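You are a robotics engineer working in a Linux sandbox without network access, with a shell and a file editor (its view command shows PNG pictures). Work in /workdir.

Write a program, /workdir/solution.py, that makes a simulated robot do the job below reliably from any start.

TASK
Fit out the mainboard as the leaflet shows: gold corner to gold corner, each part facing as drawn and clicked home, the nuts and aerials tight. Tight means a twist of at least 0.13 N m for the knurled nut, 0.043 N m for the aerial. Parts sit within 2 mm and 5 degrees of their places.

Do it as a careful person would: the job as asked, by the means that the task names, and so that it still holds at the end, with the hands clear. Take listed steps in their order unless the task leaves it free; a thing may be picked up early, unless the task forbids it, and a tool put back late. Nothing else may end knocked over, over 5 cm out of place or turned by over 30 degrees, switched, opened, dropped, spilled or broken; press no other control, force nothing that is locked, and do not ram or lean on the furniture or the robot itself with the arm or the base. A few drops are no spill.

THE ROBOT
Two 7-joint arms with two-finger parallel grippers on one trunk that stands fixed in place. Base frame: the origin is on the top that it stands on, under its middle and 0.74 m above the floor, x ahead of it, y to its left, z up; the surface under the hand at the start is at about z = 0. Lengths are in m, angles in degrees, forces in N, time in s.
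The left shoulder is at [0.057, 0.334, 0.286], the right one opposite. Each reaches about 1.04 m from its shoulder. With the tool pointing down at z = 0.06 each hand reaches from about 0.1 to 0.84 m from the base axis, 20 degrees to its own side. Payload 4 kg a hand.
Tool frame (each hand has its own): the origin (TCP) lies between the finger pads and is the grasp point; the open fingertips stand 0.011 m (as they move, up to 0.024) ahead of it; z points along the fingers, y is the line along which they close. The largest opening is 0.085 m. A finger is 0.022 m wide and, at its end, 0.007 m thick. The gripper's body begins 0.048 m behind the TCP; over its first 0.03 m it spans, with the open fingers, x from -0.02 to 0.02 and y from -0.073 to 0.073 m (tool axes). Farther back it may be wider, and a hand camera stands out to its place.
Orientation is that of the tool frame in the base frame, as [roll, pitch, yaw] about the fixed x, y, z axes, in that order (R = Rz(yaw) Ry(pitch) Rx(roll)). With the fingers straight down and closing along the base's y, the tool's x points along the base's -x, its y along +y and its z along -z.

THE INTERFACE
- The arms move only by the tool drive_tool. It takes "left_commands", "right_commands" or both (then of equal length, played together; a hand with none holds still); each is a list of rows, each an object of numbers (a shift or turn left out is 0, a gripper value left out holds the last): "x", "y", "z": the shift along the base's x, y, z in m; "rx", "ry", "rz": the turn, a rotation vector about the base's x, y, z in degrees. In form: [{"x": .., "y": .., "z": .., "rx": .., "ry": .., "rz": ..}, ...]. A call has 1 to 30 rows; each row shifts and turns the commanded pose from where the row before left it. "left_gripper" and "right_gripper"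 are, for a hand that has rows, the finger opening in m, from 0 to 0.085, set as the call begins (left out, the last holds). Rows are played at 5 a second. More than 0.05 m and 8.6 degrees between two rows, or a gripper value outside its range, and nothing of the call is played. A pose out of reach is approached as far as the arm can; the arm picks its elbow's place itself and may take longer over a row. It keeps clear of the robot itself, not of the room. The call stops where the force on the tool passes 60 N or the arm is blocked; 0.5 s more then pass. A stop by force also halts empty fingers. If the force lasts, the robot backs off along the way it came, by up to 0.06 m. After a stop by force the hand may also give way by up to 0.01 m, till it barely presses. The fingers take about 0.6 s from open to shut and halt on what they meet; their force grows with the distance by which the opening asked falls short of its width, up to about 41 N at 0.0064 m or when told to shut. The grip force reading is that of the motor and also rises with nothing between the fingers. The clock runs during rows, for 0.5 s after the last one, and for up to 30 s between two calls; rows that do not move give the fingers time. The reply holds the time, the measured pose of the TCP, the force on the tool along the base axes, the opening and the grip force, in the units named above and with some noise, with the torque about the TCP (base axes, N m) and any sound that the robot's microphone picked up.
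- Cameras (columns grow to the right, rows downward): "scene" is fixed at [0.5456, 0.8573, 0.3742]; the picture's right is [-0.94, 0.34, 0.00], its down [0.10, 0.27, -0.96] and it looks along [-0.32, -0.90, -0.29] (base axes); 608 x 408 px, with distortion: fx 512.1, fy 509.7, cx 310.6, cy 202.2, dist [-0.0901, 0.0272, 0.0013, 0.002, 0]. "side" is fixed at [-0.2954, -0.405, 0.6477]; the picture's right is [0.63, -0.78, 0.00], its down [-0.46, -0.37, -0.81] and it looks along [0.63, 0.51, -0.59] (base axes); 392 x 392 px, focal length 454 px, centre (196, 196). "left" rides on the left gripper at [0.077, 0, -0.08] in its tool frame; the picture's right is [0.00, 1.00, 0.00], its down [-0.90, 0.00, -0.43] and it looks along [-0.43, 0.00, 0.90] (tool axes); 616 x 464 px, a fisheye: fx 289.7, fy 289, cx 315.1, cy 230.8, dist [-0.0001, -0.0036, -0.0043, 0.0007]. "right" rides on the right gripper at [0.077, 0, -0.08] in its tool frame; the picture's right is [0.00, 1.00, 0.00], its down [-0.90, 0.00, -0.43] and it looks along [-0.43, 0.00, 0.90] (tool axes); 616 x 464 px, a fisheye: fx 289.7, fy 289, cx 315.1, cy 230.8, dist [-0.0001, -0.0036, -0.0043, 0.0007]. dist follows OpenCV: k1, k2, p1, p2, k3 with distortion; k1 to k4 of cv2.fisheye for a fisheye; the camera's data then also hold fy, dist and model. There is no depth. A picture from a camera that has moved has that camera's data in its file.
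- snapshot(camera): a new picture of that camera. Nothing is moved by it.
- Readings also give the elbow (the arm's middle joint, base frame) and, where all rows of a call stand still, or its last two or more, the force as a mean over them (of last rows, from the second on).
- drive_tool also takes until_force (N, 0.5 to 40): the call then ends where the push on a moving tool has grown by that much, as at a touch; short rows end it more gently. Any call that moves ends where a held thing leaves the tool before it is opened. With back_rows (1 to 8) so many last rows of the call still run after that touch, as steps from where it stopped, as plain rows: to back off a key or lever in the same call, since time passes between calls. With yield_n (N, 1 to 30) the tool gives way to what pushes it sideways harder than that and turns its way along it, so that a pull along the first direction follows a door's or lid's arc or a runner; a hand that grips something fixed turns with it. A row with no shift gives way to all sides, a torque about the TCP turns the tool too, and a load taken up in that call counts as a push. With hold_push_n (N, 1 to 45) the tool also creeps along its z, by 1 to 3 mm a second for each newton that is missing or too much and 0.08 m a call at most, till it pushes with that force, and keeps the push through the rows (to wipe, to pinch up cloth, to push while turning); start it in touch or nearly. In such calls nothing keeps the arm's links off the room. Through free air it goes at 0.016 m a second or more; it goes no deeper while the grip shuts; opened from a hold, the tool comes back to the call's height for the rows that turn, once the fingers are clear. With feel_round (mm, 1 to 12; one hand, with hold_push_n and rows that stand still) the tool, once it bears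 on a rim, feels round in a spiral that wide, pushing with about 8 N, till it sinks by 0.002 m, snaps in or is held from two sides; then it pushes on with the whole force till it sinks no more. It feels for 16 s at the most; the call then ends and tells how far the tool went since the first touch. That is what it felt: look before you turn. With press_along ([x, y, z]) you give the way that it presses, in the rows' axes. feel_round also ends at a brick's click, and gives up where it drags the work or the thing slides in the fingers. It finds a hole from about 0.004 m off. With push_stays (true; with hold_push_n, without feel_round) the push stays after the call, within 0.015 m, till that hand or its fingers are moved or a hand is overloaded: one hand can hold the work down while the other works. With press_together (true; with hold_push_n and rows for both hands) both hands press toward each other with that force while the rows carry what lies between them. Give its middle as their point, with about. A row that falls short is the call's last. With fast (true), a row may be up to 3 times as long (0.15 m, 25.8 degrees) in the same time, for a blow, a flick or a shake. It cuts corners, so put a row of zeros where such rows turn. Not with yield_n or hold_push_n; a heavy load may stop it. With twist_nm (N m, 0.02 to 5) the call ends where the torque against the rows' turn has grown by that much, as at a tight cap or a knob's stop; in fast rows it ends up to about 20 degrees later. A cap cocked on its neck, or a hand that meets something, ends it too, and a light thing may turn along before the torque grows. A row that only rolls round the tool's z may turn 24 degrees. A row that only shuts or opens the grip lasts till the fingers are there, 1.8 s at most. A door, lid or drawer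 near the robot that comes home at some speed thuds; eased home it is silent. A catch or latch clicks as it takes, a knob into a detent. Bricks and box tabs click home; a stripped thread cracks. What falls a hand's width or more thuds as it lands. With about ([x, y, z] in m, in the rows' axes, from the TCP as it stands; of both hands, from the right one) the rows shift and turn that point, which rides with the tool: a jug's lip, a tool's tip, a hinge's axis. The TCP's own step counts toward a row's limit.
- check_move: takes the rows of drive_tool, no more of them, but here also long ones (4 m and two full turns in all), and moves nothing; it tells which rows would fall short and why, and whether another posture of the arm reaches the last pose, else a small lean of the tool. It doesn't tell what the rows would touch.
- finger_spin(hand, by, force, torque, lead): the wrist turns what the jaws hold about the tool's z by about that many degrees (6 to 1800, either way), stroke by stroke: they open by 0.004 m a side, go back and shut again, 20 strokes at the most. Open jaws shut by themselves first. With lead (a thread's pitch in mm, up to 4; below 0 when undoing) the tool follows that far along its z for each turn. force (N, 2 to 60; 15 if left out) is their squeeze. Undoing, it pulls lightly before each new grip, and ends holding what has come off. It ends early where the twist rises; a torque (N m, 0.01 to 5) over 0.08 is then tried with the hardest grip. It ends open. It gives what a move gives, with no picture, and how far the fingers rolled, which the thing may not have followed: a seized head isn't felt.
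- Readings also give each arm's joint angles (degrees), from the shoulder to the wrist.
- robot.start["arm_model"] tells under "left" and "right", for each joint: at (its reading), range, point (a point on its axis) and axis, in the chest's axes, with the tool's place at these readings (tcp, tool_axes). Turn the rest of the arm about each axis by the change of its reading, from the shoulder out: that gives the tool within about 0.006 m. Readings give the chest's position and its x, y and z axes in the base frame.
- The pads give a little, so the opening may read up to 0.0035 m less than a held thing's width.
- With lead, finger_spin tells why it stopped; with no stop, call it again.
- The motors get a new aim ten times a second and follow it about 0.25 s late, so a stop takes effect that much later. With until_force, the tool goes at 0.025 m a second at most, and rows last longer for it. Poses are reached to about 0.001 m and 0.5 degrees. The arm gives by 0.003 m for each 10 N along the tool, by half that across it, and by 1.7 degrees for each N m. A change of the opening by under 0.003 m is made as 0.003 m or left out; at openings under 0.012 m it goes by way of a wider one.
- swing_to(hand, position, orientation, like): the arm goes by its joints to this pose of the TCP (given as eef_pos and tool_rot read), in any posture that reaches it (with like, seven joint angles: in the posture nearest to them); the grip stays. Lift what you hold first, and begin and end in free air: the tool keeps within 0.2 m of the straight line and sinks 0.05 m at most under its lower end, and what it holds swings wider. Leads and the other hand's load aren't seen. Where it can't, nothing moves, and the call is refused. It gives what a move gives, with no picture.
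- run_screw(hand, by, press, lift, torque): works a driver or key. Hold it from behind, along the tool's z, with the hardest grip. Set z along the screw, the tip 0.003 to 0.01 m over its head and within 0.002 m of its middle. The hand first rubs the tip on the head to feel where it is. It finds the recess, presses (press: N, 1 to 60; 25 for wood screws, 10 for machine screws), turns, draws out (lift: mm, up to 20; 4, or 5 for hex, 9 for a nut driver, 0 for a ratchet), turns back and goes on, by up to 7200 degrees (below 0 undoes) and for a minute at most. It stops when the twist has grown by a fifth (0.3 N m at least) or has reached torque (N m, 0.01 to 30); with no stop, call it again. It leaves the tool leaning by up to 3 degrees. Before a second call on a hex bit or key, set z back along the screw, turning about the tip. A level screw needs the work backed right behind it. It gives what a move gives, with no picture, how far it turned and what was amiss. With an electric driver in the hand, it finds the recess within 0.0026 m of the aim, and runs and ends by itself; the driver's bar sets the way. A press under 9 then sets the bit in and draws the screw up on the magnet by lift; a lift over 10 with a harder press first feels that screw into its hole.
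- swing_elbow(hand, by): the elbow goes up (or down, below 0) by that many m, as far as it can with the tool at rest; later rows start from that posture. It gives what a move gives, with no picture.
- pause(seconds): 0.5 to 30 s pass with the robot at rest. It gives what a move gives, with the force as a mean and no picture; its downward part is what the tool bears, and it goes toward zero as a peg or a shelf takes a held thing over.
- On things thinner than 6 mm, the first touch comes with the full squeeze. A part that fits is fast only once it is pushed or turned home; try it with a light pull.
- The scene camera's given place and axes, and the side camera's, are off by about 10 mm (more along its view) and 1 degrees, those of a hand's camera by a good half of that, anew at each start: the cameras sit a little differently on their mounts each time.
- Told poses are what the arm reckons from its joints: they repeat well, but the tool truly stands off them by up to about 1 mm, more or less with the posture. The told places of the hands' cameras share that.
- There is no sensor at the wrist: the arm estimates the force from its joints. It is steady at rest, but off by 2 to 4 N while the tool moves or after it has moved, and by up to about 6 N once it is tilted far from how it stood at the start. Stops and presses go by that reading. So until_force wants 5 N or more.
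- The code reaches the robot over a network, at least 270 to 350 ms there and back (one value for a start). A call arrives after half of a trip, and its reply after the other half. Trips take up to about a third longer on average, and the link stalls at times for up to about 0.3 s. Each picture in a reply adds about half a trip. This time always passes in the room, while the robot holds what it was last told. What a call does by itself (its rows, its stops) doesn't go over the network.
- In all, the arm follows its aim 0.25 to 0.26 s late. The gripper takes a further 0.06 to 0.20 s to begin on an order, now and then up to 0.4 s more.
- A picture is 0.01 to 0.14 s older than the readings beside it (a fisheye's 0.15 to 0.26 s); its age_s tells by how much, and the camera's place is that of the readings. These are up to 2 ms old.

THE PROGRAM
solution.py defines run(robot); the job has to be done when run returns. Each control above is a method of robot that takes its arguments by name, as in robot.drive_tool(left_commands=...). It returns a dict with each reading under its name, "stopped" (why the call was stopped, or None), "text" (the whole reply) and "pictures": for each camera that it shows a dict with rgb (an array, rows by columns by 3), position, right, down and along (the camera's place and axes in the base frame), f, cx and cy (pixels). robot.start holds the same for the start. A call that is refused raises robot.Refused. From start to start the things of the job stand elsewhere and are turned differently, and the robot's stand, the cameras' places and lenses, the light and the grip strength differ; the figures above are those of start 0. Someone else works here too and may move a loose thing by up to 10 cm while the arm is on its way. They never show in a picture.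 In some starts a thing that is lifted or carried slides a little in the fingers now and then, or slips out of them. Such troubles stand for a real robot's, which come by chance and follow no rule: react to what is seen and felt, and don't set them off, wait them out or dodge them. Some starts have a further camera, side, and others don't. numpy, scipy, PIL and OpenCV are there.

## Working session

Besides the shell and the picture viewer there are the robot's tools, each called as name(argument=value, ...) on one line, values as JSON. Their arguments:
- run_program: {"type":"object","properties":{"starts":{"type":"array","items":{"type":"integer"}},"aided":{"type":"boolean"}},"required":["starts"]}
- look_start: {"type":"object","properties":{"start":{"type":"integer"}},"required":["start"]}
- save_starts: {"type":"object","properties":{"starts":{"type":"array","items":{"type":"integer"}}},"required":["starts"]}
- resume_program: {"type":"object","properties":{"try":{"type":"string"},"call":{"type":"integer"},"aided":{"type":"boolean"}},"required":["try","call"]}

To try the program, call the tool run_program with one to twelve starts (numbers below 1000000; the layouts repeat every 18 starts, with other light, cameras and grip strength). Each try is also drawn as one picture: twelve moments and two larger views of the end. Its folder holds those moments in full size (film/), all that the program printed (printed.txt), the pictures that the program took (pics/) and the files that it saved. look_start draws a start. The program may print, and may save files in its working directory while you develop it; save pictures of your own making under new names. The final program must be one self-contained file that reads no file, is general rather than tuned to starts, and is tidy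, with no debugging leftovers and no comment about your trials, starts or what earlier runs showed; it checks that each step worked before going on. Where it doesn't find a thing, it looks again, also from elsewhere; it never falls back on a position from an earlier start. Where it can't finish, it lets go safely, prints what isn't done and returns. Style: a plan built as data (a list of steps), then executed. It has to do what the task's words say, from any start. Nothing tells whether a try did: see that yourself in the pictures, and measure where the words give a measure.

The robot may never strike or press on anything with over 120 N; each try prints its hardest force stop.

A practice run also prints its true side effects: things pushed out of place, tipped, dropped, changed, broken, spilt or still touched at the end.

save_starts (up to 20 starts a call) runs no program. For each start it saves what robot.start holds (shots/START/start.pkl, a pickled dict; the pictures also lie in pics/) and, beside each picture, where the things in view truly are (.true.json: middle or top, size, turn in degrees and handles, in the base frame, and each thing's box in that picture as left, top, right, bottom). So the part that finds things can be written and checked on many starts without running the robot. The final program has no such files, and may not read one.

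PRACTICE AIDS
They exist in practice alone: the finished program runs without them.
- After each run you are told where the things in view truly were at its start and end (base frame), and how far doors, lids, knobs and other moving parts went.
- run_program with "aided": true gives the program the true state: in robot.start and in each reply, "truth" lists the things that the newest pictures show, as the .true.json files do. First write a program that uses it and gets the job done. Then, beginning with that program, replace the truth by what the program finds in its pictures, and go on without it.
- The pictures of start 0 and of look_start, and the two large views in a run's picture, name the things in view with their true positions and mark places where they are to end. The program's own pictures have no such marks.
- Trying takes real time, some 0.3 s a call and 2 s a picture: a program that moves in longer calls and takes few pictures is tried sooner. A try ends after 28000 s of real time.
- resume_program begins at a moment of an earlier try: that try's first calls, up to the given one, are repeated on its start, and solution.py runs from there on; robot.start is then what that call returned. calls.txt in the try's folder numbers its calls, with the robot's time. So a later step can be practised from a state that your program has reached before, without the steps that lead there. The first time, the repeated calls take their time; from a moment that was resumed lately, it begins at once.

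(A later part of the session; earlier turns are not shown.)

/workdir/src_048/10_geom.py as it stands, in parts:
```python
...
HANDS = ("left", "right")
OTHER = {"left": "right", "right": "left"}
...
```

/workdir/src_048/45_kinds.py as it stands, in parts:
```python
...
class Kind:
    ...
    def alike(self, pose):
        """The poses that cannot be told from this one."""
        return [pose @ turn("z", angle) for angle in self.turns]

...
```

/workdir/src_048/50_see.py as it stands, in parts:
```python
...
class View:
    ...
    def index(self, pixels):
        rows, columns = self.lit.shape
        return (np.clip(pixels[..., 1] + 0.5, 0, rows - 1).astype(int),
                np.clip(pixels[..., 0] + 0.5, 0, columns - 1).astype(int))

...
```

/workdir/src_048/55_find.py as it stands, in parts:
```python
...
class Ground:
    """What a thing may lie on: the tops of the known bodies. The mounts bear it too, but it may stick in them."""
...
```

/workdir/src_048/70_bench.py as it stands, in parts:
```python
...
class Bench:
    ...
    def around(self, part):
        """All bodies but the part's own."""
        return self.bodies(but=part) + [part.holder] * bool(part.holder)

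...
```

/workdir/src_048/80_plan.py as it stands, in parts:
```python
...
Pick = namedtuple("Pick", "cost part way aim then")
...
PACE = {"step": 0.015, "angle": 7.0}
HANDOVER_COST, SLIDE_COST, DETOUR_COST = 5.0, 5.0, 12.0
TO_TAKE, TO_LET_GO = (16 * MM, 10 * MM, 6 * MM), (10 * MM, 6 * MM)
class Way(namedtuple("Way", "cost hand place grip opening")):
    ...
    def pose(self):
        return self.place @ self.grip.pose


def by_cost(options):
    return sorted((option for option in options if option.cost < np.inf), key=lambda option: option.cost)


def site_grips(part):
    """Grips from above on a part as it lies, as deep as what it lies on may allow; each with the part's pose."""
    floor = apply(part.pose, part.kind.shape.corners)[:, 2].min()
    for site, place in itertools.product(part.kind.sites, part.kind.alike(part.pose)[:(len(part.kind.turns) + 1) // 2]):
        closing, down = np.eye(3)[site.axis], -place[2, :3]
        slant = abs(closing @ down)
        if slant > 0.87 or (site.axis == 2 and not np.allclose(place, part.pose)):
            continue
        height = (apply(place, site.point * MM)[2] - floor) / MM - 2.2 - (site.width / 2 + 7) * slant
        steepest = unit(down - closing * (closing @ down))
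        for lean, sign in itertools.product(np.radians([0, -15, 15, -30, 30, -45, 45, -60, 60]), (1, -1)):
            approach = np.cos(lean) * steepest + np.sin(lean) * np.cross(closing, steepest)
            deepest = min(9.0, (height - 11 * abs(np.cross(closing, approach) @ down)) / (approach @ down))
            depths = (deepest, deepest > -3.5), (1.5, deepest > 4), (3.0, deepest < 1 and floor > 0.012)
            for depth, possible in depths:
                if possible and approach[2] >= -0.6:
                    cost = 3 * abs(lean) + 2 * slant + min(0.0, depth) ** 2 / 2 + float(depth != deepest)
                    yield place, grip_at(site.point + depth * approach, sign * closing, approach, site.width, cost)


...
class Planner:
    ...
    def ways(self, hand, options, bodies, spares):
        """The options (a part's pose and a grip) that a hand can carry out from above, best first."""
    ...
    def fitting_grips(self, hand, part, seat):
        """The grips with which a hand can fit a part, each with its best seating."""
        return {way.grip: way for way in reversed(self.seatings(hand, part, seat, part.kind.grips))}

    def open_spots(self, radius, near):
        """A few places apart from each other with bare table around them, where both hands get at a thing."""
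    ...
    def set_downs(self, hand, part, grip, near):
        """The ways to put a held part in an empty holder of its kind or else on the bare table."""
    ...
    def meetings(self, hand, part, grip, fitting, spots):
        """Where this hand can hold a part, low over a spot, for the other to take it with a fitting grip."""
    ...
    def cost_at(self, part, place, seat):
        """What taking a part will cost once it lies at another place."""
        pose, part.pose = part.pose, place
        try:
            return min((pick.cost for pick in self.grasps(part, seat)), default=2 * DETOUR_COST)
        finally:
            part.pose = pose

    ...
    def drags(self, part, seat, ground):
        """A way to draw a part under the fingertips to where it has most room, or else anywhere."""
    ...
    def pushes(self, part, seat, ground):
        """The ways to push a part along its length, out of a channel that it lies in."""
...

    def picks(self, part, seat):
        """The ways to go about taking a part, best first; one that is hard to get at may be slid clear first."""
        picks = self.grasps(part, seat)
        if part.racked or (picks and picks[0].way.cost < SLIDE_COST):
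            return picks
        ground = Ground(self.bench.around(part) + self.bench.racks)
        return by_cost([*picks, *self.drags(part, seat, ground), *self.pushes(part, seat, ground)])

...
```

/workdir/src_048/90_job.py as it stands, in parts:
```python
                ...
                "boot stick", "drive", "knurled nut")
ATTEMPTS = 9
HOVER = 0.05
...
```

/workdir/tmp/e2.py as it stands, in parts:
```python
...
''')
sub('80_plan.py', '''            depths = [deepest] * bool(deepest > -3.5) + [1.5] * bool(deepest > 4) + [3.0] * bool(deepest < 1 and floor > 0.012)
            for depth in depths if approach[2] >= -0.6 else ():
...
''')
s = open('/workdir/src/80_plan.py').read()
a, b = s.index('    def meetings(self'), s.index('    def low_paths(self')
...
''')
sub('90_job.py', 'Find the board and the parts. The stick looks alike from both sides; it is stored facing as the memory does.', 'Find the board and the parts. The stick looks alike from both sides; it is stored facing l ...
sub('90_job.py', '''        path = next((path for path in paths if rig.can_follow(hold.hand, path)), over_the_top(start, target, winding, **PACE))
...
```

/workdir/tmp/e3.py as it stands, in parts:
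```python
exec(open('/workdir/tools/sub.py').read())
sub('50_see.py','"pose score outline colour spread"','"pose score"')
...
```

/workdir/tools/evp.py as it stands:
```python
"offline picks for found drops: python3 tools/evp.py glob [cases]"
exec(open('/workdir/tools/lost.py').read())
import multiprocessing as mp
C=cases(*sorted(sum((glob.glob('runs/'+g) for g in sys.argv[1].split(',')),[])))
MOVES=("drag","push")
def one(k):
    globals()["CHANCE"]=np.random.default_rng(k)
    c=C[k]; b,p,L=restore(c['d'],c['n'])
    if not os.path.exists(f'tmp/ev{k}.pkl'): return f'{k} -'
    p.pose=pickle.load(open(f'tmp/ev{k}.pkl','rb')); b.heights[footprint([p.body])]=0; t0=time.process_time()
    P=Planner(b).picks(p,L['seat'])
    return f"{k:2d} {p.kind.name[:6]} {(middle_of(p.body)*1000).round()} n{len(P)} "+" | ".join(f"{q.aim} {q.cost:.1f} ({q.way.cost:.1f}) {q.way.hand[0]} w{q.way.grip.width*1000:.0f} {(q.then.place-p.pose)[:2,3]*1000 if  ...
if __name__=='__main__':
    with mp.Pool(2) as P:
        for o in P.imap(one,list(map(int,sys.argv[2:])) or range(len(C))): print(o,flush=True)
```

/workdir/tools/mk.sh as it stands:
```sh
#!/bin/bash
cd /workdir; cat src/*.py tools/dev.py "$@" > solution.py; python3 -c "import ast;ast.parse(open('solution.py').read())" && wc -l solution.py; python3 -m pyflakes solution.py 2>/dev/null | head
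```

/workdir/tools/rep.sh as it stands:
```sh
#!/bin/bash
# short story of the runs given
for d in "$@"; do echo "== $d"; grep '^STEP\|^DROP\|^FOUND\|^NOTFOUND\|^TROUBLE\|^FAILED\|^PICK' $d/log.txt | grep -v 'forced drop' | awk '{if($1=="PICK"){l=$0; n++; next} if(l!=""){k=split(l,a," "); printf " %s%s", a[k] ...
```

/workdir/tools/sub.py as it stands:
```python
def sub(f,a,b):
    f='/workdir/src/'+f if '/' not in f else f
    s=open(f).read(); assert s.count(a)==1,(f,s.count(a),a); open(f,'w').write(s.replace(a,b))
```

View /workdir/tmp/a.png

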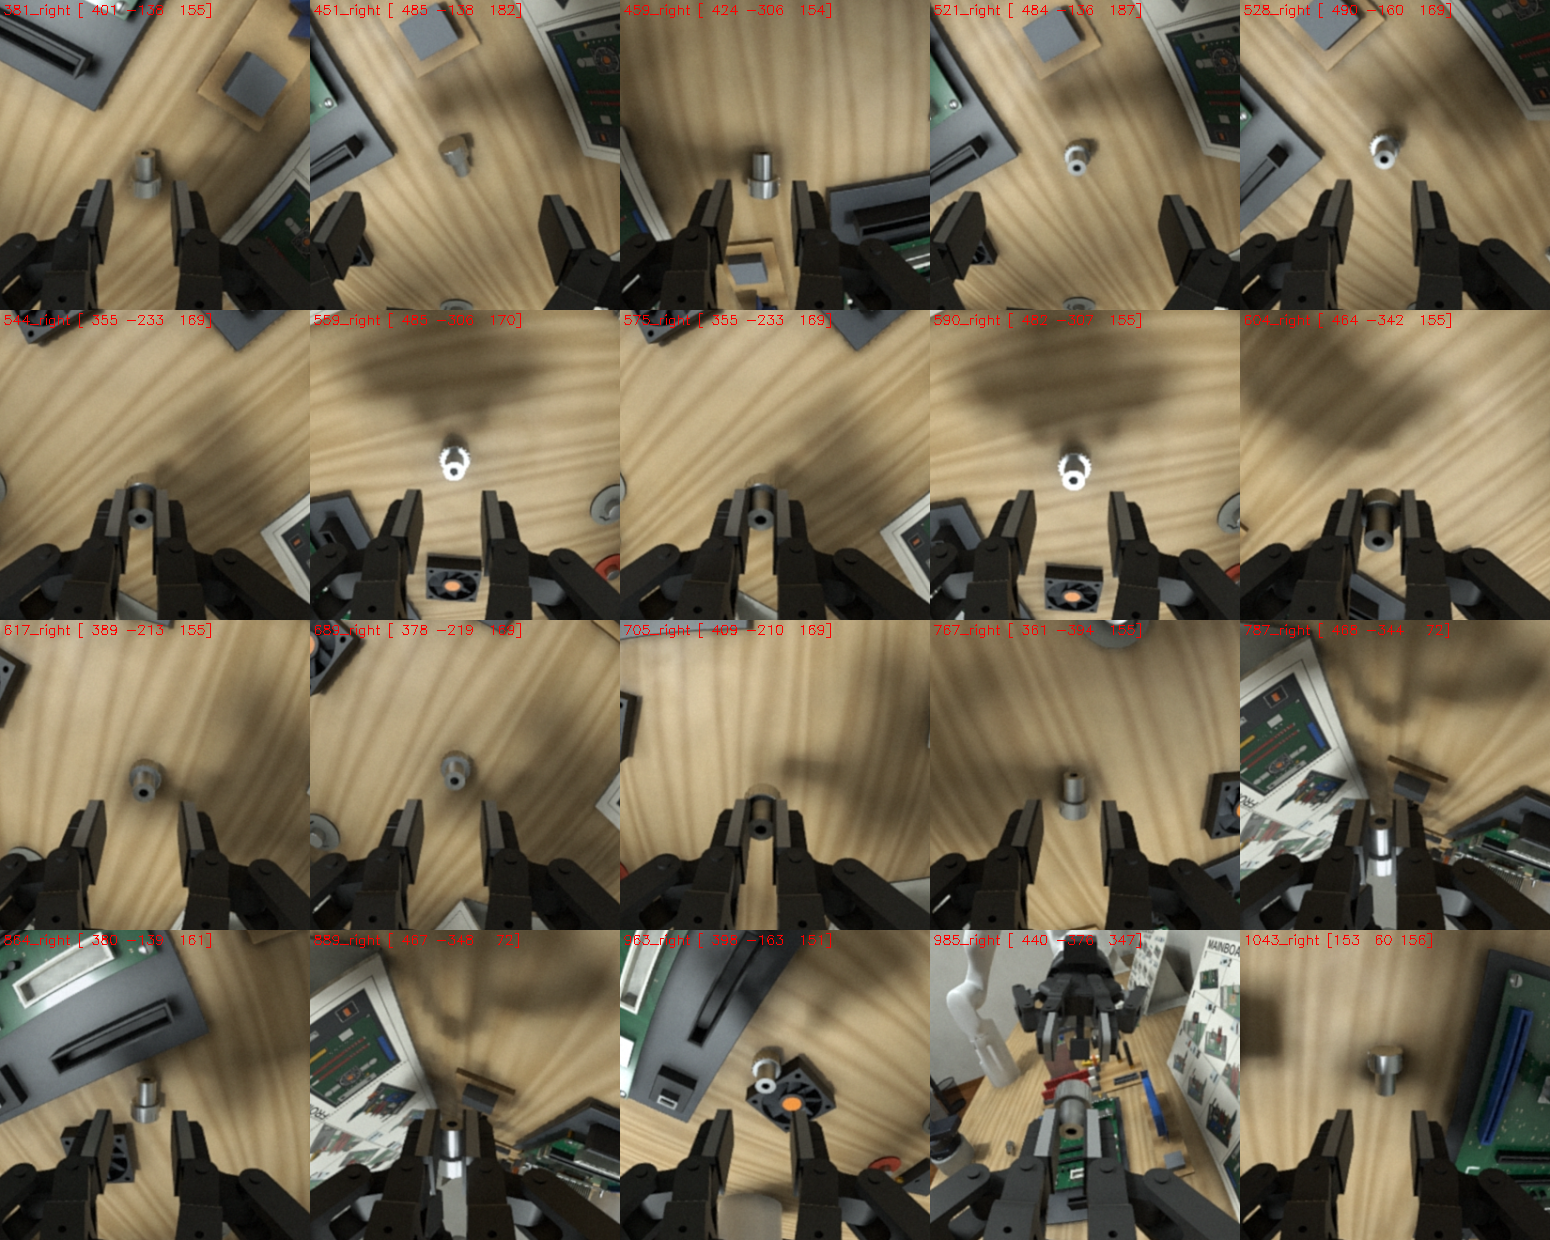

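```bash
cd /workdir; for s in 045_start200 045_start201 047_start214; do echo == $s; grep -B16 -A3 "cannot be taken there" runs/$s/log.txt | grep -v '^  look' | cut -c1-175 | head -24; done
```

```text
== 045_start200
FIT home [-0.15  0.05  0.31  0.03  0.2  -0.02] knurled nut v55 s0.51 o0.43 c0.61 at [269.6 112.8  47.2]
STEP Step(kind='knurled nut', seat=(-62, 74, 33), action='screw', amount=0.18)
PICK knurled nut 11.1 3.7 right 29 [ 0.14 -0.03  0.03] [-0.04 -0.26 -0.97] pass
    1050 drive l n5  p[283.1 105.8 329.9] q[ 39   1  -6 101   0  77 -15] Fz-2.6 w84.8 
    1053 swing l n0  p[299.4 560.6 359.9] q[-10   2  36  95  -1  84   6] Fz0.8 w84.8 
    1058 swing r n0  p[143.9 -27.8 330. ] q[70 12 -6 90  2 93  3] Fz1.2 w22.9 
    1059 drive r n1 {'right_gripper': 0.029} p[144.4 -27.8 330.1] q[70 12 -6 90  2 93  3] Fz1.0 w28.8 
    1062 drive r n7  p[145.8 -15.4  75.6] q[ 72  34  -5 113   5  48   0] Fz2.8 w28.8 
FIT hover knurled nut v58 s0.49 o0.29 c0.81 at [145.3 -21.9   9.5]
    1065 drive r n2  p[145.9 -19.8  58.5] q[ 72  36  -5 114   5  46   0] Fz2.1 w28.8 
    1066 drive r n2  p[145.8 -19.7  58.5] q[ 72  36  -4 114   5  46  -1] Fz2.4 w28.8 
    1069 drive r n3 {'until_force': 8} p[144.4 -27.6  27.6] q[ 72  39  -4 117   6  39  -1] Fz2.8 w28.8 
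    1070 drive r n1 {'right_gripper': 0.0} p[144.2 -27.7  27.5] q[ 72  39  -4 117   6  39  -1] Fz2.9 w12.8 
    1072 drive r n6  p[144.3 -27.4  57.6] q[ 72  35  -5 116   5  44  -1] Fz-0.5 w12.8 
TROUBLE it cannot be taken there with this grip
CARRY 23 [0] [6.53 6.82 7.59 6.82 6.82 6.82]
    1079 drive r n23  p[ 369.8 -192.1   78. ] q[ 29  34  14 112 -16  50  -5] Fz-0.4 w12.8 
== 045_start201
    1091 drive r n1 {'right_gripper': 0.023} p[ 466.1 -233.6   71.5] q[-66  84 -79 125  75  30  51] Fz1.6 w22.9 
    1094 drive r n8  p[ 439.2 -305.3  136.6] q[-79  84 -93 122  57  46  66] Fz2.1 w22.9 
    1096 drive r n6  p[ 439.  -304.5  330.4] q[ -79   69 -115  108   35   63   64] Fz1.2 w22.9 
    1104 swing r n0  p[ 300.2 -559.6  360.1] q[-15   2  31  95  -1  83   6] Fz-0.7 w22.9 
CARRY 53 [0] [ 8.23 11.23 10.74  9.94  8.51  8.62  9.1   9.17  9.21  8.75 10.24 12.83 11.15 12.39]
    1112 drive l n30  p[ 317.4 -122.2   92.7] q[  35   77  -81   59 -119 -105  140] Fz-0.5 w19.6 
    1115 drive l n23  p[329.6 -71.1  88.3] q[  28   89 -106   87  -91 -117  175] Fz-0.6 w19.6 left hand out of reach, approached as far as the arm can: row 10 (row 10: joint 6
TROUBLE the left hand is 94 mm and 70 degrees from where it should be
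    1120 drive l n7  p[327.1 -69.8 137.9] q[  28   82 -106   86  -97 -118  175] Fz-0.9 w19.6 left hand out of reach, approached as far as the arm can: row 2 (row 2: joint 6, 7
    1121 drive l n6  p[325.9 -69.6 156.7] q[  28   80 -106   84  -99 -118  175] Fz-0.8 w19.6 left hand out of reach, approached as far as the arm can: row 1 (row 1: joint 6, 7
    1122 drive l n5  p[323.6 -68.  178. ] q[  28   77 -105   84 -102 -118  175] Fz-0.8 w19.6 left hand out of reach, approached as far as the arm can: row 1 (row 1: joint 6, 7
    1124 drive l n5  p[321.6 -67.3 196. ] q[  28   74 -105   83 -104 -117  175] Fz-1.4 w19.6 left hand out of reach, approached as far as the arm can: row 1 (row 1: joint 6, 7
    1125 drive l n4  p[320.  -67.1 206.8] q[  28   73 -105   82 -104 -118  175] Fz-1.3 w19.6 left hand out of reach, approached as far as the arm can: row 1 (row 1: joint 6, 7
    1126 drive l n4  p[318.8 -65.4 216.5] q[  28   72 -105   82 -106 -117  175] Fz-1.0 w19.6 left hand out of reach, approached as far as the arm can: row 1 (row 1: joint 6, 7
    1128 drive l n4  p[317.7 -65.  225.4] q[  28   71 -105   81 -106 -118  175] Fz-0.5 w19.6 left hand out of reach, approached as far as the arm can: row 1 (row 1: joint 6, 7
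    1129 drive l n4  p[315.8 -64.3 236.1] q[  28   69 -105   81 -108 -117  176] Fz-0.8 w19.6 left hand out of reach, approached as far as the arm can: row 1 (row 1: joint 6, 7
TROUBLE it cannot be taken there with this grip
CARRY 44 [0] [22.21 16.62 11.03 12.85 12.85 12.25  9.59  8.97 13.72 14.69 13.3 ]
    1137 drive l n30  p[420.5 128.  105. ] q[ -15   65  -84  105 -117  -79   78] Fz-1.8 w19.6 
    1141 drive l n14  p[536.1 191.6  90.9] q[ -19   60  -69   92 -121  -71   28] Fz0.2 w19.6 
== 047_start214
    1068 drive l n6  p[276.8 101.9 330.1] q[-22   9 -76 100   9  78 108] Fz0.2 w29.6 
    1072 swing l n0  p[ 139.8 -242.6  329.9] q[ 34  39 -81  88  54  60  59] Fz0.5 w29.6 
    1073 drive l n1 {'left_gripper': 0.019000000000000003} p[ 140.  -242.4  330.3] q[ 34  39 -81  88  54  60  59] Fz0.7 w18.4 
    1076 drive l n8  p[ 139.5 -218.4   73.1] q[ 45  51 -53 114 100  30  15] Fz2.0 w18.8 
FIT hover knurled nut v60 s0.54 o0.36 c0.81 at [ 150.4 -253.1   10. ]
    1079 drive l n2  p[ 139.8 -225.1   57.2] q[ 45  54 -52 113 104  31  12] Fz0.4 w18.8 
    1080 drive l n2  p[ 139.7 -226.2   57.3] q[ 46  54 -52 112 102  30  13] Fz0.3 w18.8 
    1082 drive l n2  p[ 139.6 -225.    57.1] q[ 45  54 -52 113 104  30  12] Fz0.8 w18.8 
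    1083 drive l n2  p[ 139.7 -226.3   57.4] q[ 46  54 -51 112 102  30  13] Fz-1.0 w18.8 
    1085 drive l n3 {'until_force': 8} p[ 139.1 -242.    29.6] q[ 48  58 -50 110 107  31  11] Fz1.4 w18.4 
    1087 drive l n2  p[ 139.4 -241.5   30.4] q[ 47  58 -50 110 108  31  10] Fz-0.2 w18.8 
    1088 drive l n2  p[ 139.4 -241.4   29.6] q[ 48  58 -50 110 107  31  12] Fz-0.2 w18.8 
    1089 drive l n1 {'left_gripper': 0.0} p[ 139.5 -241.4   29.6] q[ 48  58 -50 110 107  31  12] Fz0.2 w12.0 
    1091 drive l n6  p[ 140.  -241.2   59.3] q[ 47  54 -51 109  98  30  18] Fz-0.1 w12.0 
    1098 drive l n8  p[ 139.3 -241.6  330.5] q[ 34  38 -80  88  52  59  61] Fz0.2 w12.0 
TROUBLE it cannot be taken there with this grip
CARRY 44 [0] [31.6  25.81 20.01 14.22  8.42  7.05  7.13  7.19  7.22  7.27  7.28]
    1110 drive l n30  p[ 150.  -134.4   71.8] q[ 57  46 -48 109  67  52 -26] Fz0.9 w12.0 
    1113 drive l n14  p[161.2  -8.2  83. ] q[ 42  35 -44 121  39  39 -67] Fz-0.7 w12.0 
```

```bash
cd /workdir; export OMP_NUM_THREADS=1 OPENBLAS_NUM_THREADS=1; python3 - <<'E'
exec(open('/workdir/tools/sub.py').read())
s = open('/workdir/src/80_plan.py').read()
a = s.index('    def picks(self')
s = s[:a] + '''    def takes(self, options):
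        options, bodies = list(options), self.bench.bodies()
        return by_cost(way for hand in HANDS for way in self.ways(hand, options, bodies, TO_TAKE))

    def moves(self, part, seat):
        """The ways to carry a part to an open place, to take it from there."""
        for way in self.takes([*top_grips(part), *site_grips(part)])[:5]:
            for down in self.set_downs(way.hand, part, way.grip, part.pose[:3, 3])[:1]:
                cost = way.cost + down.cost + MOVE_COST + self.cost_at(part, down.place, seat)
                yield Pick(cost, part, way, "move", down)

    def grasps(self, part, seat):
        """The ways to pick a part up, to fit it with that grip or else to pass it to the other hand."""
        fitting = {hand: self.fitting_grips(hand, part, seat) for hand in HANDS}
        picks = by_cost(Pick(way.cost + fitting[way.hand][way.grip].cost, part, way, "fit", fitting[way.hand][way.grip])
                        for way in self.takes(top_grips(part)) if way.grip in fitting[way.hand])
        if picks and picks[0].cost < 2 * HANDOVER_COST:
            return picks
        spots = self.open_spots(0.03, part.pose[:3, 3])[:2]
        passes = (Pick(way.cost + meeting.cost + HANDOVER_COST, part, way, "pass", None)
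                  for way in self.takes(site_grips(part))[:60]
                  for meeting in self.meetings(way.hand, part, way.grip, fitting[OTHER[way.hand]], spots)[:1])
        return by_cost([*picks, *itertools.islice(passes, 8)])

    def picks(self, part, seat):
        """The ways to go about taking a part, best first; one that lies awkwardly may be moved or slid clear first."""
        picks = self.grasps(part, seat)
        if not picks or picks[0].cost > AWKWARD:
            picks = by_cost([*picks, *self.moves(part, seat)])
        if part.racked or (picks and picks[0].way.cost < SLIDE_COST):
            return picks
        ground = Ground(self.bench.around(part) + self.bench.racks)
        return by_cost([*picks, *self.drags(part, seat, ground), *self.pushes(part, seat, ground)])
'''
open('/workdir/src/80_plan.py','w').write(s)
sub('80_plan.py','HANDOVER_COST, SLIDE_COST, DETOUR_COST = 5.0, 5.0, 12.0','HANDOVER_COST, SLIDE_COST, MOVE_COST, AWKWARD = 5.0, 5.0, 6.0, 12.0')
sub('80_plan.py','default=2 * DETOUR_COST','default=2 * AWKWARD')
sub('80_plan.py','''def site_grips(part):''','''def top_grips(part):
    """The grips with which a part can be fitted; each with the part's pose."""
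    return itertools.product(part.kind.alike(part.pose), part.kind.grips)


def site_grips(part):''')
sub('90_job.py','ATTEMPTS = 9','ATTEMPTS = 14')
E
timeout 500 python3 tools/evp.py '043_*' | cut -c1-190
```

```text
 0 proces [427. -26.  12.] n12 drag 7.1 (0.1) r w0 [   0. -120.] | push 11.7 (1.3) l w0 [  -2.15 -119.98] | push 13.0 (1.4) l w0 [ -1.53 -84.99] 21s
 1 proces [426. -65.  10.] n4 fit 7.2 (4.8) l w35  | fit 8.0 (4.6) r w35  | fit 8.2 (5.8) l w35  0s
 2 heat s [ 146. -113.   20.] n56 fit 1.5 (1.5) l w54  | fit 1.5 (1.5) l w54  | fit 1.5 (1.5) l w54  1s
 3 knurle [291.  50.  32.] n48 fit 0.1 (0.0) l w20  | fit 0.1 (0.0) l w20  | fit 0.1 (0.0) l w20  0s
 4 knurle [ 288. -164.   14.] n13 pass 12.1 (1.0) r w13  | pass 12.1 (1.0) r w13  | pass 12.1 (1.0) r w13  67s
 5 fan [134.  35.   7.] n24 fit 2.4 (1.3) l w50  | fit 2.4 (1.3) l w50  | fit 2.5 (1.3) l w50  0s
 6 memory [328.  61.  31.] n6 push 18.8 (4.4) l w0 [59.94  2.59] | push 22.2 (7.0) l w0 [-119.89   -5.18] | push 22.5 (7.5) l w0 [-84.92  -3.67] 34s
 7 memory [314. 139.  34.] n2 push 31.2 (2.2) r w0 [34.84  3.35] | drag 36.9 (7.9) l w0 [-21.2  -21.23] 7s
 8 power  [191. 102.   4.] n8 pass 7.1 (1.4) r w51  | pass 7.2 (1.4) r w51  | pass 7.5 (1.4) r w51  6s
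 9 graphi [436.  66.  22.] n17 drag 13.5 (0.0) l w0 [ 20.57 -21.84] | push 13.7 (0.0) l w0 [  -9.24 -119.64] | push 13.9 (0.0) l w0 [ -6.55 -84.75] 61s
10 -
11 -
12 drive [296. 220.  68.] n8 pass 6.7 (0.6) l w7  | pass 7.2 (1.0) l w7  | pass 7.2 (1.0) l w7  7s
13 -
14 -
15 -
16 -
17 -
18 -
19 -
20 -
21 -
22 memory [310. 133.  44.] n24 fit 14.2 (12.3) l w7  | pass 14.2 (7.1) r w7  | pass 14.4 (7.3) r w7  11s
23 memory [292. 261.  26.] n66 fit 0.6 (0.4) l w7  | fit 0.6 (0.4) l w7  | fit 2.1 (1.0) l w7  1s
24 -
25 -
26 -
27 -
28 -
29 -
30 -
31 -
32 -
33 -
34 -
35 -
36 -
37 memory [307.  49.  29.] n8 pass 8.0 (2.0) r w34  | pass 8.2 (1.5) l w34  | pass 8.5 (2.2) r w34  7s
38 memory [327.  68.  30.] n3 push 19.9 (3.9) l w0 [34.84 -3.39] | push 29.5 (0.5) l w0 [-19.91   1.94] | drag 30.8 (1.8) l w0 [-29.88   2.68] 12s
39 -
40 -
41 -
42 -
43 -
44 -
45 -
46 -
47 -
48 -
49 -
50 -
51 memory [171. 109.  12.] n5 drag 15.3 (1.7) r w0 [-75.18  27.36] | push 30.7 (1.7) r w0 [ 79.03 -12.44] | push 30.7 (1.7) r w0 [44.45 -7.  ] 11s
52 memory [280.  89.  14.] n8 pass 9.8 (3.7) l w34  | pass 10.2 (3.7) l w34  | pass 10.5 (4.0) r w34  7s
53 -
54 -
55 drive [218.  24.  68.] n7 push 14.3 (0.2) r w0 [17.83 46.71] | push 14.4 (0.4) r w0 [30.32 79.41] | push 14.8 (0.7) r w0 [ 42.8  112.11] 37s
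56 -
57 -
58 -
```

```bash
cd /workdir; bash tools/mk.sh
```

```text
2311 solution.py
```

run_program(starts=[224,225,226,227,228,234])

```text
start 224: the program ran to its end; ended at 2780 s after 1123 calls; force stops 0; side effects: none; picture: runs/049_start224/film.png
truly, at the start (base frame, m): mainboard test stand middle [0.317, -0.003, 0.021], turned -93.0 degrees; processor middle [0.468, -0.081, 0.021], turned -90.0 degrees; heat sink middle [0.391, -0.252, 0.019], turned -5.0 degrees; memory module middle [0.293, 0.174, 0.023], turned -90.0 degrees; memory module middle [0.293, 0.216, 0.023], turned -90.0 degrees; graphics card middle [0.462, 0.023, 0.04], turned -90.0 degrees; power module middle [0.411, 0.343, 0.005], turned 158.0 degrees; solid-state drive middle [0.273, 0.26, 0.056], turned -90.0 degrees; boot stick middle [0.359, 0.258, 0.027], turned -90.0 degrees; small fan middle [0.121, -0.05, 0.008], turned -122.0 degrees; knurled nut middle [0.297, -0.18, 0.01], turned 60.0 degrees; aerial middle [0.443, 0.22, 0.041], turned -90.0 degrees; knurled nut middle [0.117, -0.172, 0.01], turned -152.0 degrees; aerial middle [0.418, 0.264, 0.041], turned -90.0 degrees; mainboard leaflet middle [0.615, -0.023, 0.133], turned -91.0 degrees; display module middle [0.426, 0.43, 0.007], turned -90.0 degrees
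truly, at the end (base frame, m): mainboard test stand middle [0.316, -0.003, 0.021], turned -93.0 degrees; processor middle [0.335, 0.059, 0.025], turned -93.0 degrees; heat sink middle [0.335, 0.059, 0.047], turned -93.0 degrees; memory module middle [0.328, -0.003, 0.037], turned -93.0 degrees; memory module middle [0.327, -0.028, 0.037], turned -93.0 degrees; graphics card middle [0.24, 0.054, 0.054], turned -93.0 degrees; power module middle [0.348, -0.067, 0.039], turned -92.0 degrees; solid-state drive middle [0.351, -0.114, 0.06], turned -93.0 degrees; boot stick middle [0.256, -0.11, 0.043], turned -92.0 degrees; small fan middle [0.335, 0.059, 0.067], turned 87.0 degrees; knurled nut middle [0.277, 0.061, 0.047], turned -19.0 degrees; aerial middle [0.384, 0.108, 0.069], turned 171.0 degrees; knurled nut middle [0.393, 0.056, 0.047], turned 166.0 degrees; aerial middle [0.31, 0.112, 0.069], turned -58.0 degrees; transformer middle [0.363, 0.537, 0.019], turned -90.0 degrees; relay middle [0.298, 0.547, 0.01], turned -90.0 degrees
knurled nut: stopped in row 29 (left hand): the held thing left the tool
knurled nut: the fingers did not get it
knurled nut: it cannot be taken there with this grip
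fan: stopped in row 5 (left hand): the held thing left the tool
All parts are fitted.

start 225: the program ran to its end; ended at 2312 s after 934 calls; force stops 0; side effects: none; picture: runs/049_start225/film.png
truly, at the start (base frame, m): mainboard test stand middle [0.26, 0.009, 0.021], turned 163.0 degrees; processor middle [0.468, -0.031, 0.021], turned -90.0 degrees; heat sink middle [0.057, -0.152, 0.019], turned -177.0 degrees; memory module middle [0.293, 0.224, 0.023], turned -90.0 degrees; memory module middle [0.293, 0.266, 0.023], turned -90.0 degrees; graphics card middle [0.462, 0.073, 0.04], turned -90.0 degrees; power module middle [0.386, 0.37, 0.005], turned -50.0 degrees; solid-state drive middle [0.273, 0.31, 0.056], turned -90.0 degrees; boot stick middle [0.359, 0.308, 0.027], turned -90.0 degrees; small fan middle [0.379, -0.183, 0.008], turned 172.0 degrees; knurled nut middle [0.308, -0.189, 0.01], turned -122.0 degrees; aerial middle [0.443, 0.27, 0.041], turned -90.0 degrees; knurled nut middle [0.482, -0.127, 0.01], turned -101.0 degrees; aerial middle [0.418, 0.314, 0.041], turned -90.0 degrees; mainboard leaflet middle [0.62, 0.075, 0.133], turned -91.0 degrees; torn diaphragm middle [0.328, -0.308, 0.007], turned -90.0 degrees
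truly, at the end (base frame, m): mainboard test stand middle [0.26, 0.009, 0.021], turned 163.0 degrees; processor middle [0.315, -0.024, 0.025], turned 163.0 degrees; heat sink middle [0.315, -0.024, 0.047], turned -17.0 degrees; memory module middle [0.256, -0.003, 0.037], turned 163.0 degrees; memory module middle [0.233, 0.005, 0.037], turned 163.0 degrees; graphics card middle [0.334, 0.069, 0.054], turned 163.0 degrees; power module middle [0.189, -0.006, 0.039], turned 164.0 degrees; solid-state drive middle [0.143, 0.003, 0.06], turned 163.0 degrees; boot stick middle [0.171, 0.093, 0.043], turned 164.0 degrees; small fan middle [0.315, -0.024, 0.067], turned -107.0 degrees; knurled nut middle [0.298, -0.08, 0.047], turned -54.0 degrees; aerial middle [0.372, -0.013, 0.069], turned -48.0 degrees; knurled nut middle [0.332, 0.031, 0.047], turned -13.0 degrees; aerial middle [0.351, -0.084, 0.069], turned 8.0 degrees; transformer middle [0.363, 0.587, 0.019], turned -90.0 degrees; air filter middle [0.298, 0.54, 0.01], turned -90.0 degrees
knurled nut: it cannot be taken there with this grip
knurled nut: swing_to was refused: it found no way there; nothing moved
All parts are fitted.

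start 226: the program ran to its end; ended at 2269 s after 862 calls; force stops 0; side effects: none; picture: runs/049_start226/film.png
truly, at the start (base frame, m): mainboard test stand middle [0.229, -0.055, 0.021], turned -112.0 degrees; processor middle [0.468, -0.131, 0.021], turned -90.0 degrees; heat sink middle [0.224, -0.288, 0.019], turned -120.0 degrees; memory module middle [0.293, 0.124, 0.023], turned -90.0 degrees; memory module middle [0.293, 0.166, 0.023], turned -90.0 degrees; graphics card middle [0.462, -0.027, 0.04], turned -90.0 degrees; power module middle [0.138, 0.202, 0.005], turned -13.0 degrees; solid-state drive middle [0.273, 0.21, 0.056], turned -90.0 degrees; boot stick middle [0.359, 0.208, 0.027], turned -90.0 degrees; small fan middle [0.443, -0.256, 0.008], turned 128.0 degrees; knurled nut middle [0.35, -0.351, 0.01], turned -139.0 degrees; aerial middle [0.443, 0.17, 0.041], turned -90.0 degrees; knurled nut middle [0.354, -0.264, 0.01], turned -163.0 degrees; aerial middle [0.418, 0.214, 0.041], turned -90.0 degrees; mainboard leaflet middle [0.614, -0.058, 0.133], turned -89.0 degrees; torn diaphragm middle [0.328, -0.408, 0.007], turned -90.0 degrees
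truly, at the end (base frame, m): mainboard test stand middle [0.229, -0.054, 0.021], turned -112.0 degrees; processor middle [0.267, -0.002, 0.025], turned -111.0 degrees; heat sink middle [0.267, -0.003, 0.047], turned -112.0 degrees; memory module middle [0.24, -0.059, 0.037], turned -112.0 degrees; memory module middle [0.231, -0.082, 0.037], turned -111.0 degrees; graphics card middle [0.175, 0.024, 0.054], turned -112.0 degrees; power module middle [0.238, -0.126, 0.039], turned -112.0 degrees; solid-state drive middle [0.225, -0.171, 0.06], turned -112.0 degrees; boot stick middle [0.137, -0.136, 0.043], turned -112.0 degrees; small fan middle [0.267, -0.003, 0.067], turned 158.0 degrees; knurled nut middle [0.32, -0.024, 0.047], turned 100.0 degrees; aerial middle [0.259, 0.056, 0.069], turned -80.0 degrees; knurled nut middle [0.212, 0.019, 0.047], turned 96.0 degrees; aerial middle [0.328, 0.029, 0.069], turned 144.0 degrees; transformer middle [0.363, 0.487, 0.019], turned -90.0 degrees; relay middle [0.298, 0.497, 0.01], turned -90.0 degrees
All parts are fitted.

start 227: the program ran to its end; ended at 2556 s after 1002 calls; force stops 0; side effects: none; picture: runs/049_start227/film.png
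truly, at the start (base frame, m): mainboard test stand middle [0.236, 0.08, 0.021], turned -169.0 degrees; processor middle [0.468, -0.031, 0.021], turned -90.0 degrees; heat sink middle [0.327, -0.13, 0.019], turned 18.0 degrees; memory module middle [0.293, 0.224, 0.023], turned -90.0 degrees; memory module middle [0.293, 0.266, 0.023], turned -90.0 degrees; graphics card middle [0.462, 0.073, 0.04], turned -90.0 degrees; power module middle [0.289, 0.355, 0.005], turned -52.0 degrees; solid-state drive middle [0.273, 0.31, 0.056], turned -90.0 degrees; boot stick middle [0.359, 0.308, 0.027], turned -90.0 degrees; small fan middle [0.438, -0.176, 0.008], turned 60.0 degrees; knurled nut middle [0.244, -0.127, 0.01], turned 90.0 degrees; aerial middle [0.443, 0.27, 0.041], turned -90.0 degrees; knurled nut middle [0.227, -0.228, 0.01], turned 153.0 degrees; aerial middle [0.418, 0.314, 0.041], turned -90.0 degrees; mainboard leaflet middle [0.615, -0.054, 0.133], turned -90.0 degrees; display module middle [0.426, 0.48, 0.007], turned -90.0 degrees
truly, at the end (base frame, m): mainboard test stand middle [0.268, 0.034, 0.021], turned -128.0 degrees; processor middle [0.318, 0.074, 0.025], turned -128.0 degrees; heat sink middle [0.315, 0.076, 0.046], turned 51.0 degrees; memory module middle [0.277, 0.027, 0.037], turned -128.0 degrees; memory module middle [0.262, 0.007, 0.037], turned -128.0 degrees; graphics card middle [0.239, 0.125, 0.054], turned -128.0 degrees; power module middle [0.256, -0.037, 0.039], turned -128.0 degrees; solid-state drive middle [0.231, -0.077, 0.06], turned -128.0 degrees; boot stick middle [0.156, -0.018, 0.043], turned -129.0 degrees; small fan middle [0.315, 0.076, 0.067], turned 51.0 degrees; knurled nut middle [0.273, 0.109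, 0.047], turned 115.0 degrees; aerial middle [0.387, 0.086, 0.069], turned -69.0 degrees; knurled nut middle [0.364, 0.037, 0.047], turned 32.0 degrees; aerial middle [0.329, 0.131, 0.069], turned -140.0 degrees; transformer middle [0.363, 0.587, 0.019], turned -90.0 degrees; air filter middle [0.298, 0.54, 0.01], turned -90.0 degrees
knurled nut: stopped in row 18 (right hand): the held thing left the tool
aerial: it does not get tight
All parts are fitted.

start 228: the program ran to its end; ended at 3153 s after 1246 calls; force stops 0; side effects: none; picture: runs/049_start228/film.png
truly, at the start (base frame, m): mainboard test stand middle [0.274, -0.111, 0.021], turned -93.0 degrees; processor middle [0.418, -0.181, 0.021], turned -90.0 degrees; heat sink middle [0.294, -0.329, 0.019], turned -110.0 degrees; memory module middle [0.243, 0.074, 0.023], turned -90.0 degrees; memory module middle [0.243, 0.116, 0.023], turned -90.0 degrees; graphics card middle [0.412, -0.077, 0.04], turned -90.0 degrees; power module middle [0.216, 0.208, 0.005], turned -67.0 degrees; solid-state drive middle [0.223, 0.16, 0.056], turned -90.0 degrees; boot stick middle [0.309, 0.158, 0.027], turned -90.0 degrees; small fan middle [0.118, -0.044, 0.008], turned 42.0 degrees; knurled nut middle [0.04, -0.251, 0.01], turned 83.0 degrees; aerial middle [0.393, 0.12, 0.041], turned -90.0 degrees; knurled nut middle [0.088, -0.223, 0.01], turned 169.0 degrees; aerial middle [0.368, 0.164, 0.041], turned -90.0 degrees; mainboard leaflet middle [0.561, -0.107, 0.133], turned -90.0 degrees; display module middle [0.376, 0.33, 0.007], turned -90.0 degrees
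truly, at the end (base frame, m): mainboard test stand middle [0.273, -0.111, 0.021], turned -93.0 degrees; processor middle [0.292, -0.049, 0.025], turned -93.0 degrees; heat sink middle [0.292, -0.05, 0.047], turned -93.0 degrees; memory module middle [0.285, -0.112, 0.037], turned -93.0 degrees; memory module middle [0.284, -0.137, 0.037], turned -92.0 degrees; graphics card middle [0.197, -0.054, 0.054], turned -93.0 degrees; power module middle [0.305, -0.176, 0.039], turned -93.0 degrees; solid-state drive middle [0.308, -0.223, 0.06], turned -93.0 degrees; boot stick middle [0.213, -0.218, 0.043], turned -93.0 degrees; small fan middle [0.292, -0.05, 0.067], turned 87.0 degrees; knurled nut middle [0.35, -0.053, 0.047], turned 33.0 degrees; aerial middle [0.267, 0.003, 0.069], turned 21.0 degrees; knurled nut middle [0.234, -0.047, 0.047], turned -149.0 degrees; aerial middle [0.341, 0.0, 0.069], turned 130.0 degrees; valve plate middle [0.288, -0.545, 0.01], turned -90.0 degrees; upper case middle [0.393, 0.635, 0.026], turned -90.0 degrees
knurled nut: stopped in row 20 (left hand): the held thing left the tool
power module: stopped in row 27 (right hand): the held thing left the tool
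drive: it does not go home
drive: it is no longer where it was
aerial: stopped in row 20 (left hand): the held thing left the tool
All parts are fitted.

start 234: the program ran to its end; ended at 2980 s after 1212 calls; force stops 0; side effects: none; picture: runs/049_start234/film.png
truly, at the start (base frame, m): mainboard test stand middle [0.195, 0.044, 0.021], turned -91.0 degrees; processor middle [0.468, 0.019, 0.021], turned -90.0 degrees; heat sink middle [0.372, -0.003, 0.019], turned 158.0 degrees; memory module middle [0.293, 0.274, 0.023], turned -90.0 degrees; memory module middle [0.293, 0.316, 0.023], turned -90.0 degrees; graphics card middle [0.462, 0.123, 0.04], turned -90.0 degrees; power module middle [0.383, 0.178, 0.005], turned 85.0 degrees; solid-state drive middle [0.273, 0.36, 0.056], turned -90.0 degrees; boot stick middle [0.359, 0.358, 0.027], turned -90.0 degrees; small fan middle [0.459, -0.171, 0.008], turned 109.0 degrees; knurled nut middle [0.04, -0.084, 0.01], turned 131.0 degrees; aerial middle [0.443, 0.32, 0.041], turned -90.0 degrees; knurled nut middle [0.221, -0.162, 0.01], turned 42.0 degrees; aerial middle [0.418, 0.364, 0.041], turned -90.0 degrees; mainboard leaflet middle [0.614, 0.097, 0.133], turned -91.0 degrees; torn diaphragm middle [0.328, -0.258, 0.007], turned -90.0 degrees
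truly, at the end (base frame, m): mainboard test stand middle [0.191, 0.044, 0.021], turned -93.0 degrees; processor middle [0.21, 0.105, 0.025], turned -93.0 degrees; heat sink middle [0.209, 0.106, 0.047], turned -93.0 degrees; memory module middle [0.203, 0.043, 0.037], turned -93.0 degrees; memory module middle [0.202, 0.018, 0.037], turned -93.0 degrees; graphics card middle [0.115, 0.1, 0.054], turned -93.0 degrees; power module middle [0.223, -0.021, 0.039], turned -92.0 degrees; solid-state drive middle [0.226, -0.068, 0.06], turned -93.0 degrees; boot stick middle [0.131, -0.064, 0.043], turned -93.0 degrees; small fan middle [0.209, 0.106, 0.067], turned -3.0 degrees; knurled nut middle [0.268, 0.102, 0.047], turned 154.0 degrees; aerial middle [0.184, 0.158, 0.069], turned 3.0 degrees; knurled nut middle [0.152, 0.107, 0.047], turned -76.0 degrees; aerial middle [0.258, 0.155, 0.069], turned -47.0 degrees; air valve middle [0.298, 0.535, 0.018], turned -90.0 degrees; air filter middle [0.298, 0.59, 0.01], turned -90.0 degrees
power module: it does not go home
power module: it is not to be seen in the fingers as it should be
aerial: it does not get tight
aerial: the fingers did not get it
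All parts are fitted.
```

```bash
cd /workdir; tools/rep.sh runs/049_start227 runs/049_start228 runs/049_start234 | grep -v '^$' | cut -c1-500; grep -n '^BOARD\|^STEP\|^TROUBLE\|^FIT home' runs/049_start227/log.txt | cut -c1-130 | head -60
```

```text
== runs/049_start227
processor: fit
heat sink: fit
knurled nut: pass
knurled nut: pass !stopped in row 18 (right hand): th <[258.7 -76.6 9.3]> pass
fan: fit
memory module: fit
memory module: fit
power module: pass
graphics card: fit
drive: fit
boot stick: fit
aerial: fit !it does not get tight <[328.5 131.8 70.1]> fit
aerial: fit
== runs/049_start228
processor: fit
heat sink: fit
knurled nut: pass
knurled nut: pass !stopped in row 20 (left hand): the <[221.5 -138.6 32.1]> pass
fan: fit
memory module: fit
memory module: fit
power module: pass !stopped in row 27 (right hand): th <[489.2 285.2 4.8]> pass
graphics card: fit
drive: fit !it does not go home fit !it is no longer where it was <[224.7 162.5 64.2]> fit
boot stick: fit
aerial: fit !stopped in row 20 (left hand): the <[272.5 56.5 21.3]> pass
aerial: fit
== runs/049_start234
processor: fit
heat sink: fit
knurled nut: pass
knurled nut: pass
fan: fit
memory module: fit
memory module: fit
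power module: pass !it does not go home fit !it is not to be seen in the finger fit
graphics card: fit
drive: fit
boot stick: fit
aerial: fit*2
aerial: fit !it does not get tight <[294.2 120.2 17.2]> pass !the fingers did not get it <[293.7 120.2 18.1]> pass
1:STEP Step(kind='processor', seat=(-62, 16, 22), action='lay', amount=8)
227:BOARD v47 s0.64 [-0.51  0.22 -0.03  0.    0.08 -0.11]
234:BOARD v48 s0.60 [ 0.5  -0.41  0.19 -0.    0.01 -0.03]
253:BOARD v49 s0.65 [-0.31  0.24 -0.26 -0.01  0.06  0.01]
254:FIT home [ 0.18 -0.38  0.06 -1.01 -1.67 -0.19] processor v49 s0.73 at [299.8  76.4  25.2]
255:STEP Step(kind='heat sink', seat=(-62, 16, 28), action='lay', amount=8)
276:BOARD v51 s0.65 [ 0.39 -0.12  0.1  -0.03 -0.13 -0.01]
283:BOARD v52 s0.59 [-0.21  0.02  0.3   0.05 -0.1   0.13]
293:BOARD v53 s0.60 [ 0.27  0.33 -0.17 -0.   -0.03 -0.07]
294:FIT home [-0.13 -0.43 -0.78 -0.72  1.72 -0.3 ] heat sink v53 s0.69 at [299.2  75.9  46.3]
295:STEP Step(kind='knurled nut', seat=(-62, -42, 33), action='screw', amount=0.18)
338:BOARD v57 s0.61 [-0.16  0.07  0.11  0.01  0.02 -0.02]
345:BOARD v58 s0.60 [-0.06  0.21  0.09  0.01 -0.01 -0.01]
364:BOARD v59 s0.63 [ 0.27 -1.04 -0.44 -0.02  0.08  0.13]
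365:FIT home [-0.01 -0.18  0.67 -0.34 -0.58 -0.01] knurled nut v59 s0.47 at [288.1 133.6  47.6]
375:FIT home [ 0.08 -0.07 -0.21 -0.26  0.52 -0.02] knurled nut v59 s0.53 at [288.4 133.4  46.7]
376:STEP Step(kind='knurled nut', seat=(-62, 74, 33), action='screw', amount=0.18)
416:TROUBLE stopped in row 18 (right hand): the held thing left the tool
427:BOARD v65 s0.64 [0.17 0.04 0.21 0.03 0.07 0.1 ]
504:BOARD v76 s0.61 [-0.25  0.01 -0.34 -0.02  0.04 -0.09]
508:BOARD v77 s0.61 [ 0.09 -0.21  0.35 -0.02 -0.03 -0.07]
525:BOARD v78 s0.58 [ 0.12  0.05  0.11 -0.07  0.   -0.02]
526:FIT home [ 0.1   0.26 -0.81 -0.34  0.46 -0.  ] knurled nut v78 s0.52 at [310.5  19.3  46.4]
527:STEP Step(kind='fan', seat=(-62, 16, 60), action='click', amount=22)
551:BOARD v80 s0.64 [ 0.31  0.43 -0.57 -0.01 -0.07  0.12]
556:BOARD v81 s0.62 [-0.19 -0.06  0.16  0.02 -0.06 -0.02]
568:BOARD v82 s0.62 [-0.17 -0.01 -0.    0.    0.01  0.01]
569:FIT home [-0.62  0.37  0.5  -0.65 -0.21 -0.02] fan v82 s0.49 at [299.8  77.1  67.5]
570:STEP Step(kind='memory module', seat=(0, 12, 20), action='click', amount=30)
593:BOARD v84 s0.59 [-0.11  0.23  0.48  0.01  0.    0.  ]
600:BOARD v85 s0.59 [ 0.22  0.31 -0.03  0.07  0.01 -0.03]
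612:BOARD v86 s0.60 [-0.4  -0.05 -0.15  0.01 -0.03  0.04]
613:FIT home [0.11 0.58 0.42 0.86 0.25 0.08] memory module v86 s0.72 at [238.1  67.7  37.6]
614:STEP Step(kind='memory module', seat=(25, 12, 20), action='click', amount=30)
635:BOARD v88 s0.63 [-0.28 -0.65  0.67  0.04 -0.03 -0.06]
639:BOARD v89 s0.62 [-0.02  0.45 -0.13  0.03 -0.06  0.04]
651:BOARD v90 s0.60 [ 0.12 -0.25  0.04  0.06  0.04 -0.01]
652:FIT home [ 0.02  0.1  -0.86  0.83  0.28  0.32] memory module v90 s0.71 at [213.6  63.9  37. ]
653:STEP Step(kind='power module', seat=(63, 35, 20), action='click', amount=30)
691:BOARD v94 s0.56 [ 0.43 -0.23 -0.95 -0.1  -0.02  0.11]
696:BOARD v95 s0.56 [ 0.08  0.07 -0.12 -0.04 -0.04 -0.06]
708:BOARD v96 s0.55 [-0.05 -0.03 -0.04 -0.   -0.06 -0.04]
709:FIT home [ 0.06 -0.06 -0.37 -0.82 -0.07 -0.12] power module v96 s0.65 at [180.5  33.7  38.6]
710:STEP Step(kind='graphics card', seat=(-53.4, -79.45, 20), action='click', amount=30)
730:BOARD v98 s0.53 [-0.09  0.24  0.57 -0.04  0.03 -0.27]
735:BOARD v99 s0.55 [ 0.02 -0.37 -0.29 -0.05  0.05  0.09]
747:BOARD v100 s0.49 [-0.1  -0.1   0.36  0.04  0.06  0.04]
748:FIT home [ 0.7   0.43 -0.68  0.41 -0.62  0.06] graphics card v100 s0.69 at [272.8 168.   53.6]
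749:STEP Step(kind='drive', seat=(110, 40, 10), action='click', amount=30)
769:BOARD v102 s0.51 [-0.2   0.25 -0.15 -0.    0.07  0.05]
773:BOARD v103 s0.48 [-0.06 -0.2  -0.07  0.01  0.06 -0.05]
782:BOARD v104 s0.49 [ 0.23 -0.18 -0.07 -0.02  0.07 -0.02]
783:FIT home [-0.01  0.05 -0.73 -0.1   0.05  0.04] drive v104 s0.56 at [135.1  20.4  59.2]
784:STEP Step(kind='boot stick', seat=(110, -55, 22), action='click', amount=25)
806:BOARD v106 s0.50 [0.11 0.81 0.73 0.03 0.08 0.15]
812:BOARD v107 s0.47 [ 0.21  0.43 -0.09  0.03  0.01 -0.06]
821:BOARD v108 s0.48 [-0.2  -0.48 -0.01  0.03 -0.    0.01]
822:FIT home [-0.27  0.03 -1.4  -0.24  0.18  0.  ] boot stick v108 s0.58 at [117.2 112.8  42. ]
823:STEP Step(kind='aerial', seat=(-114, -12, 33.6), action='screw', amount=0.06)
845:BOARD v110 s0.50 [-0.43 -0.66  0.31 -0.01 -0.09  0.18]
```

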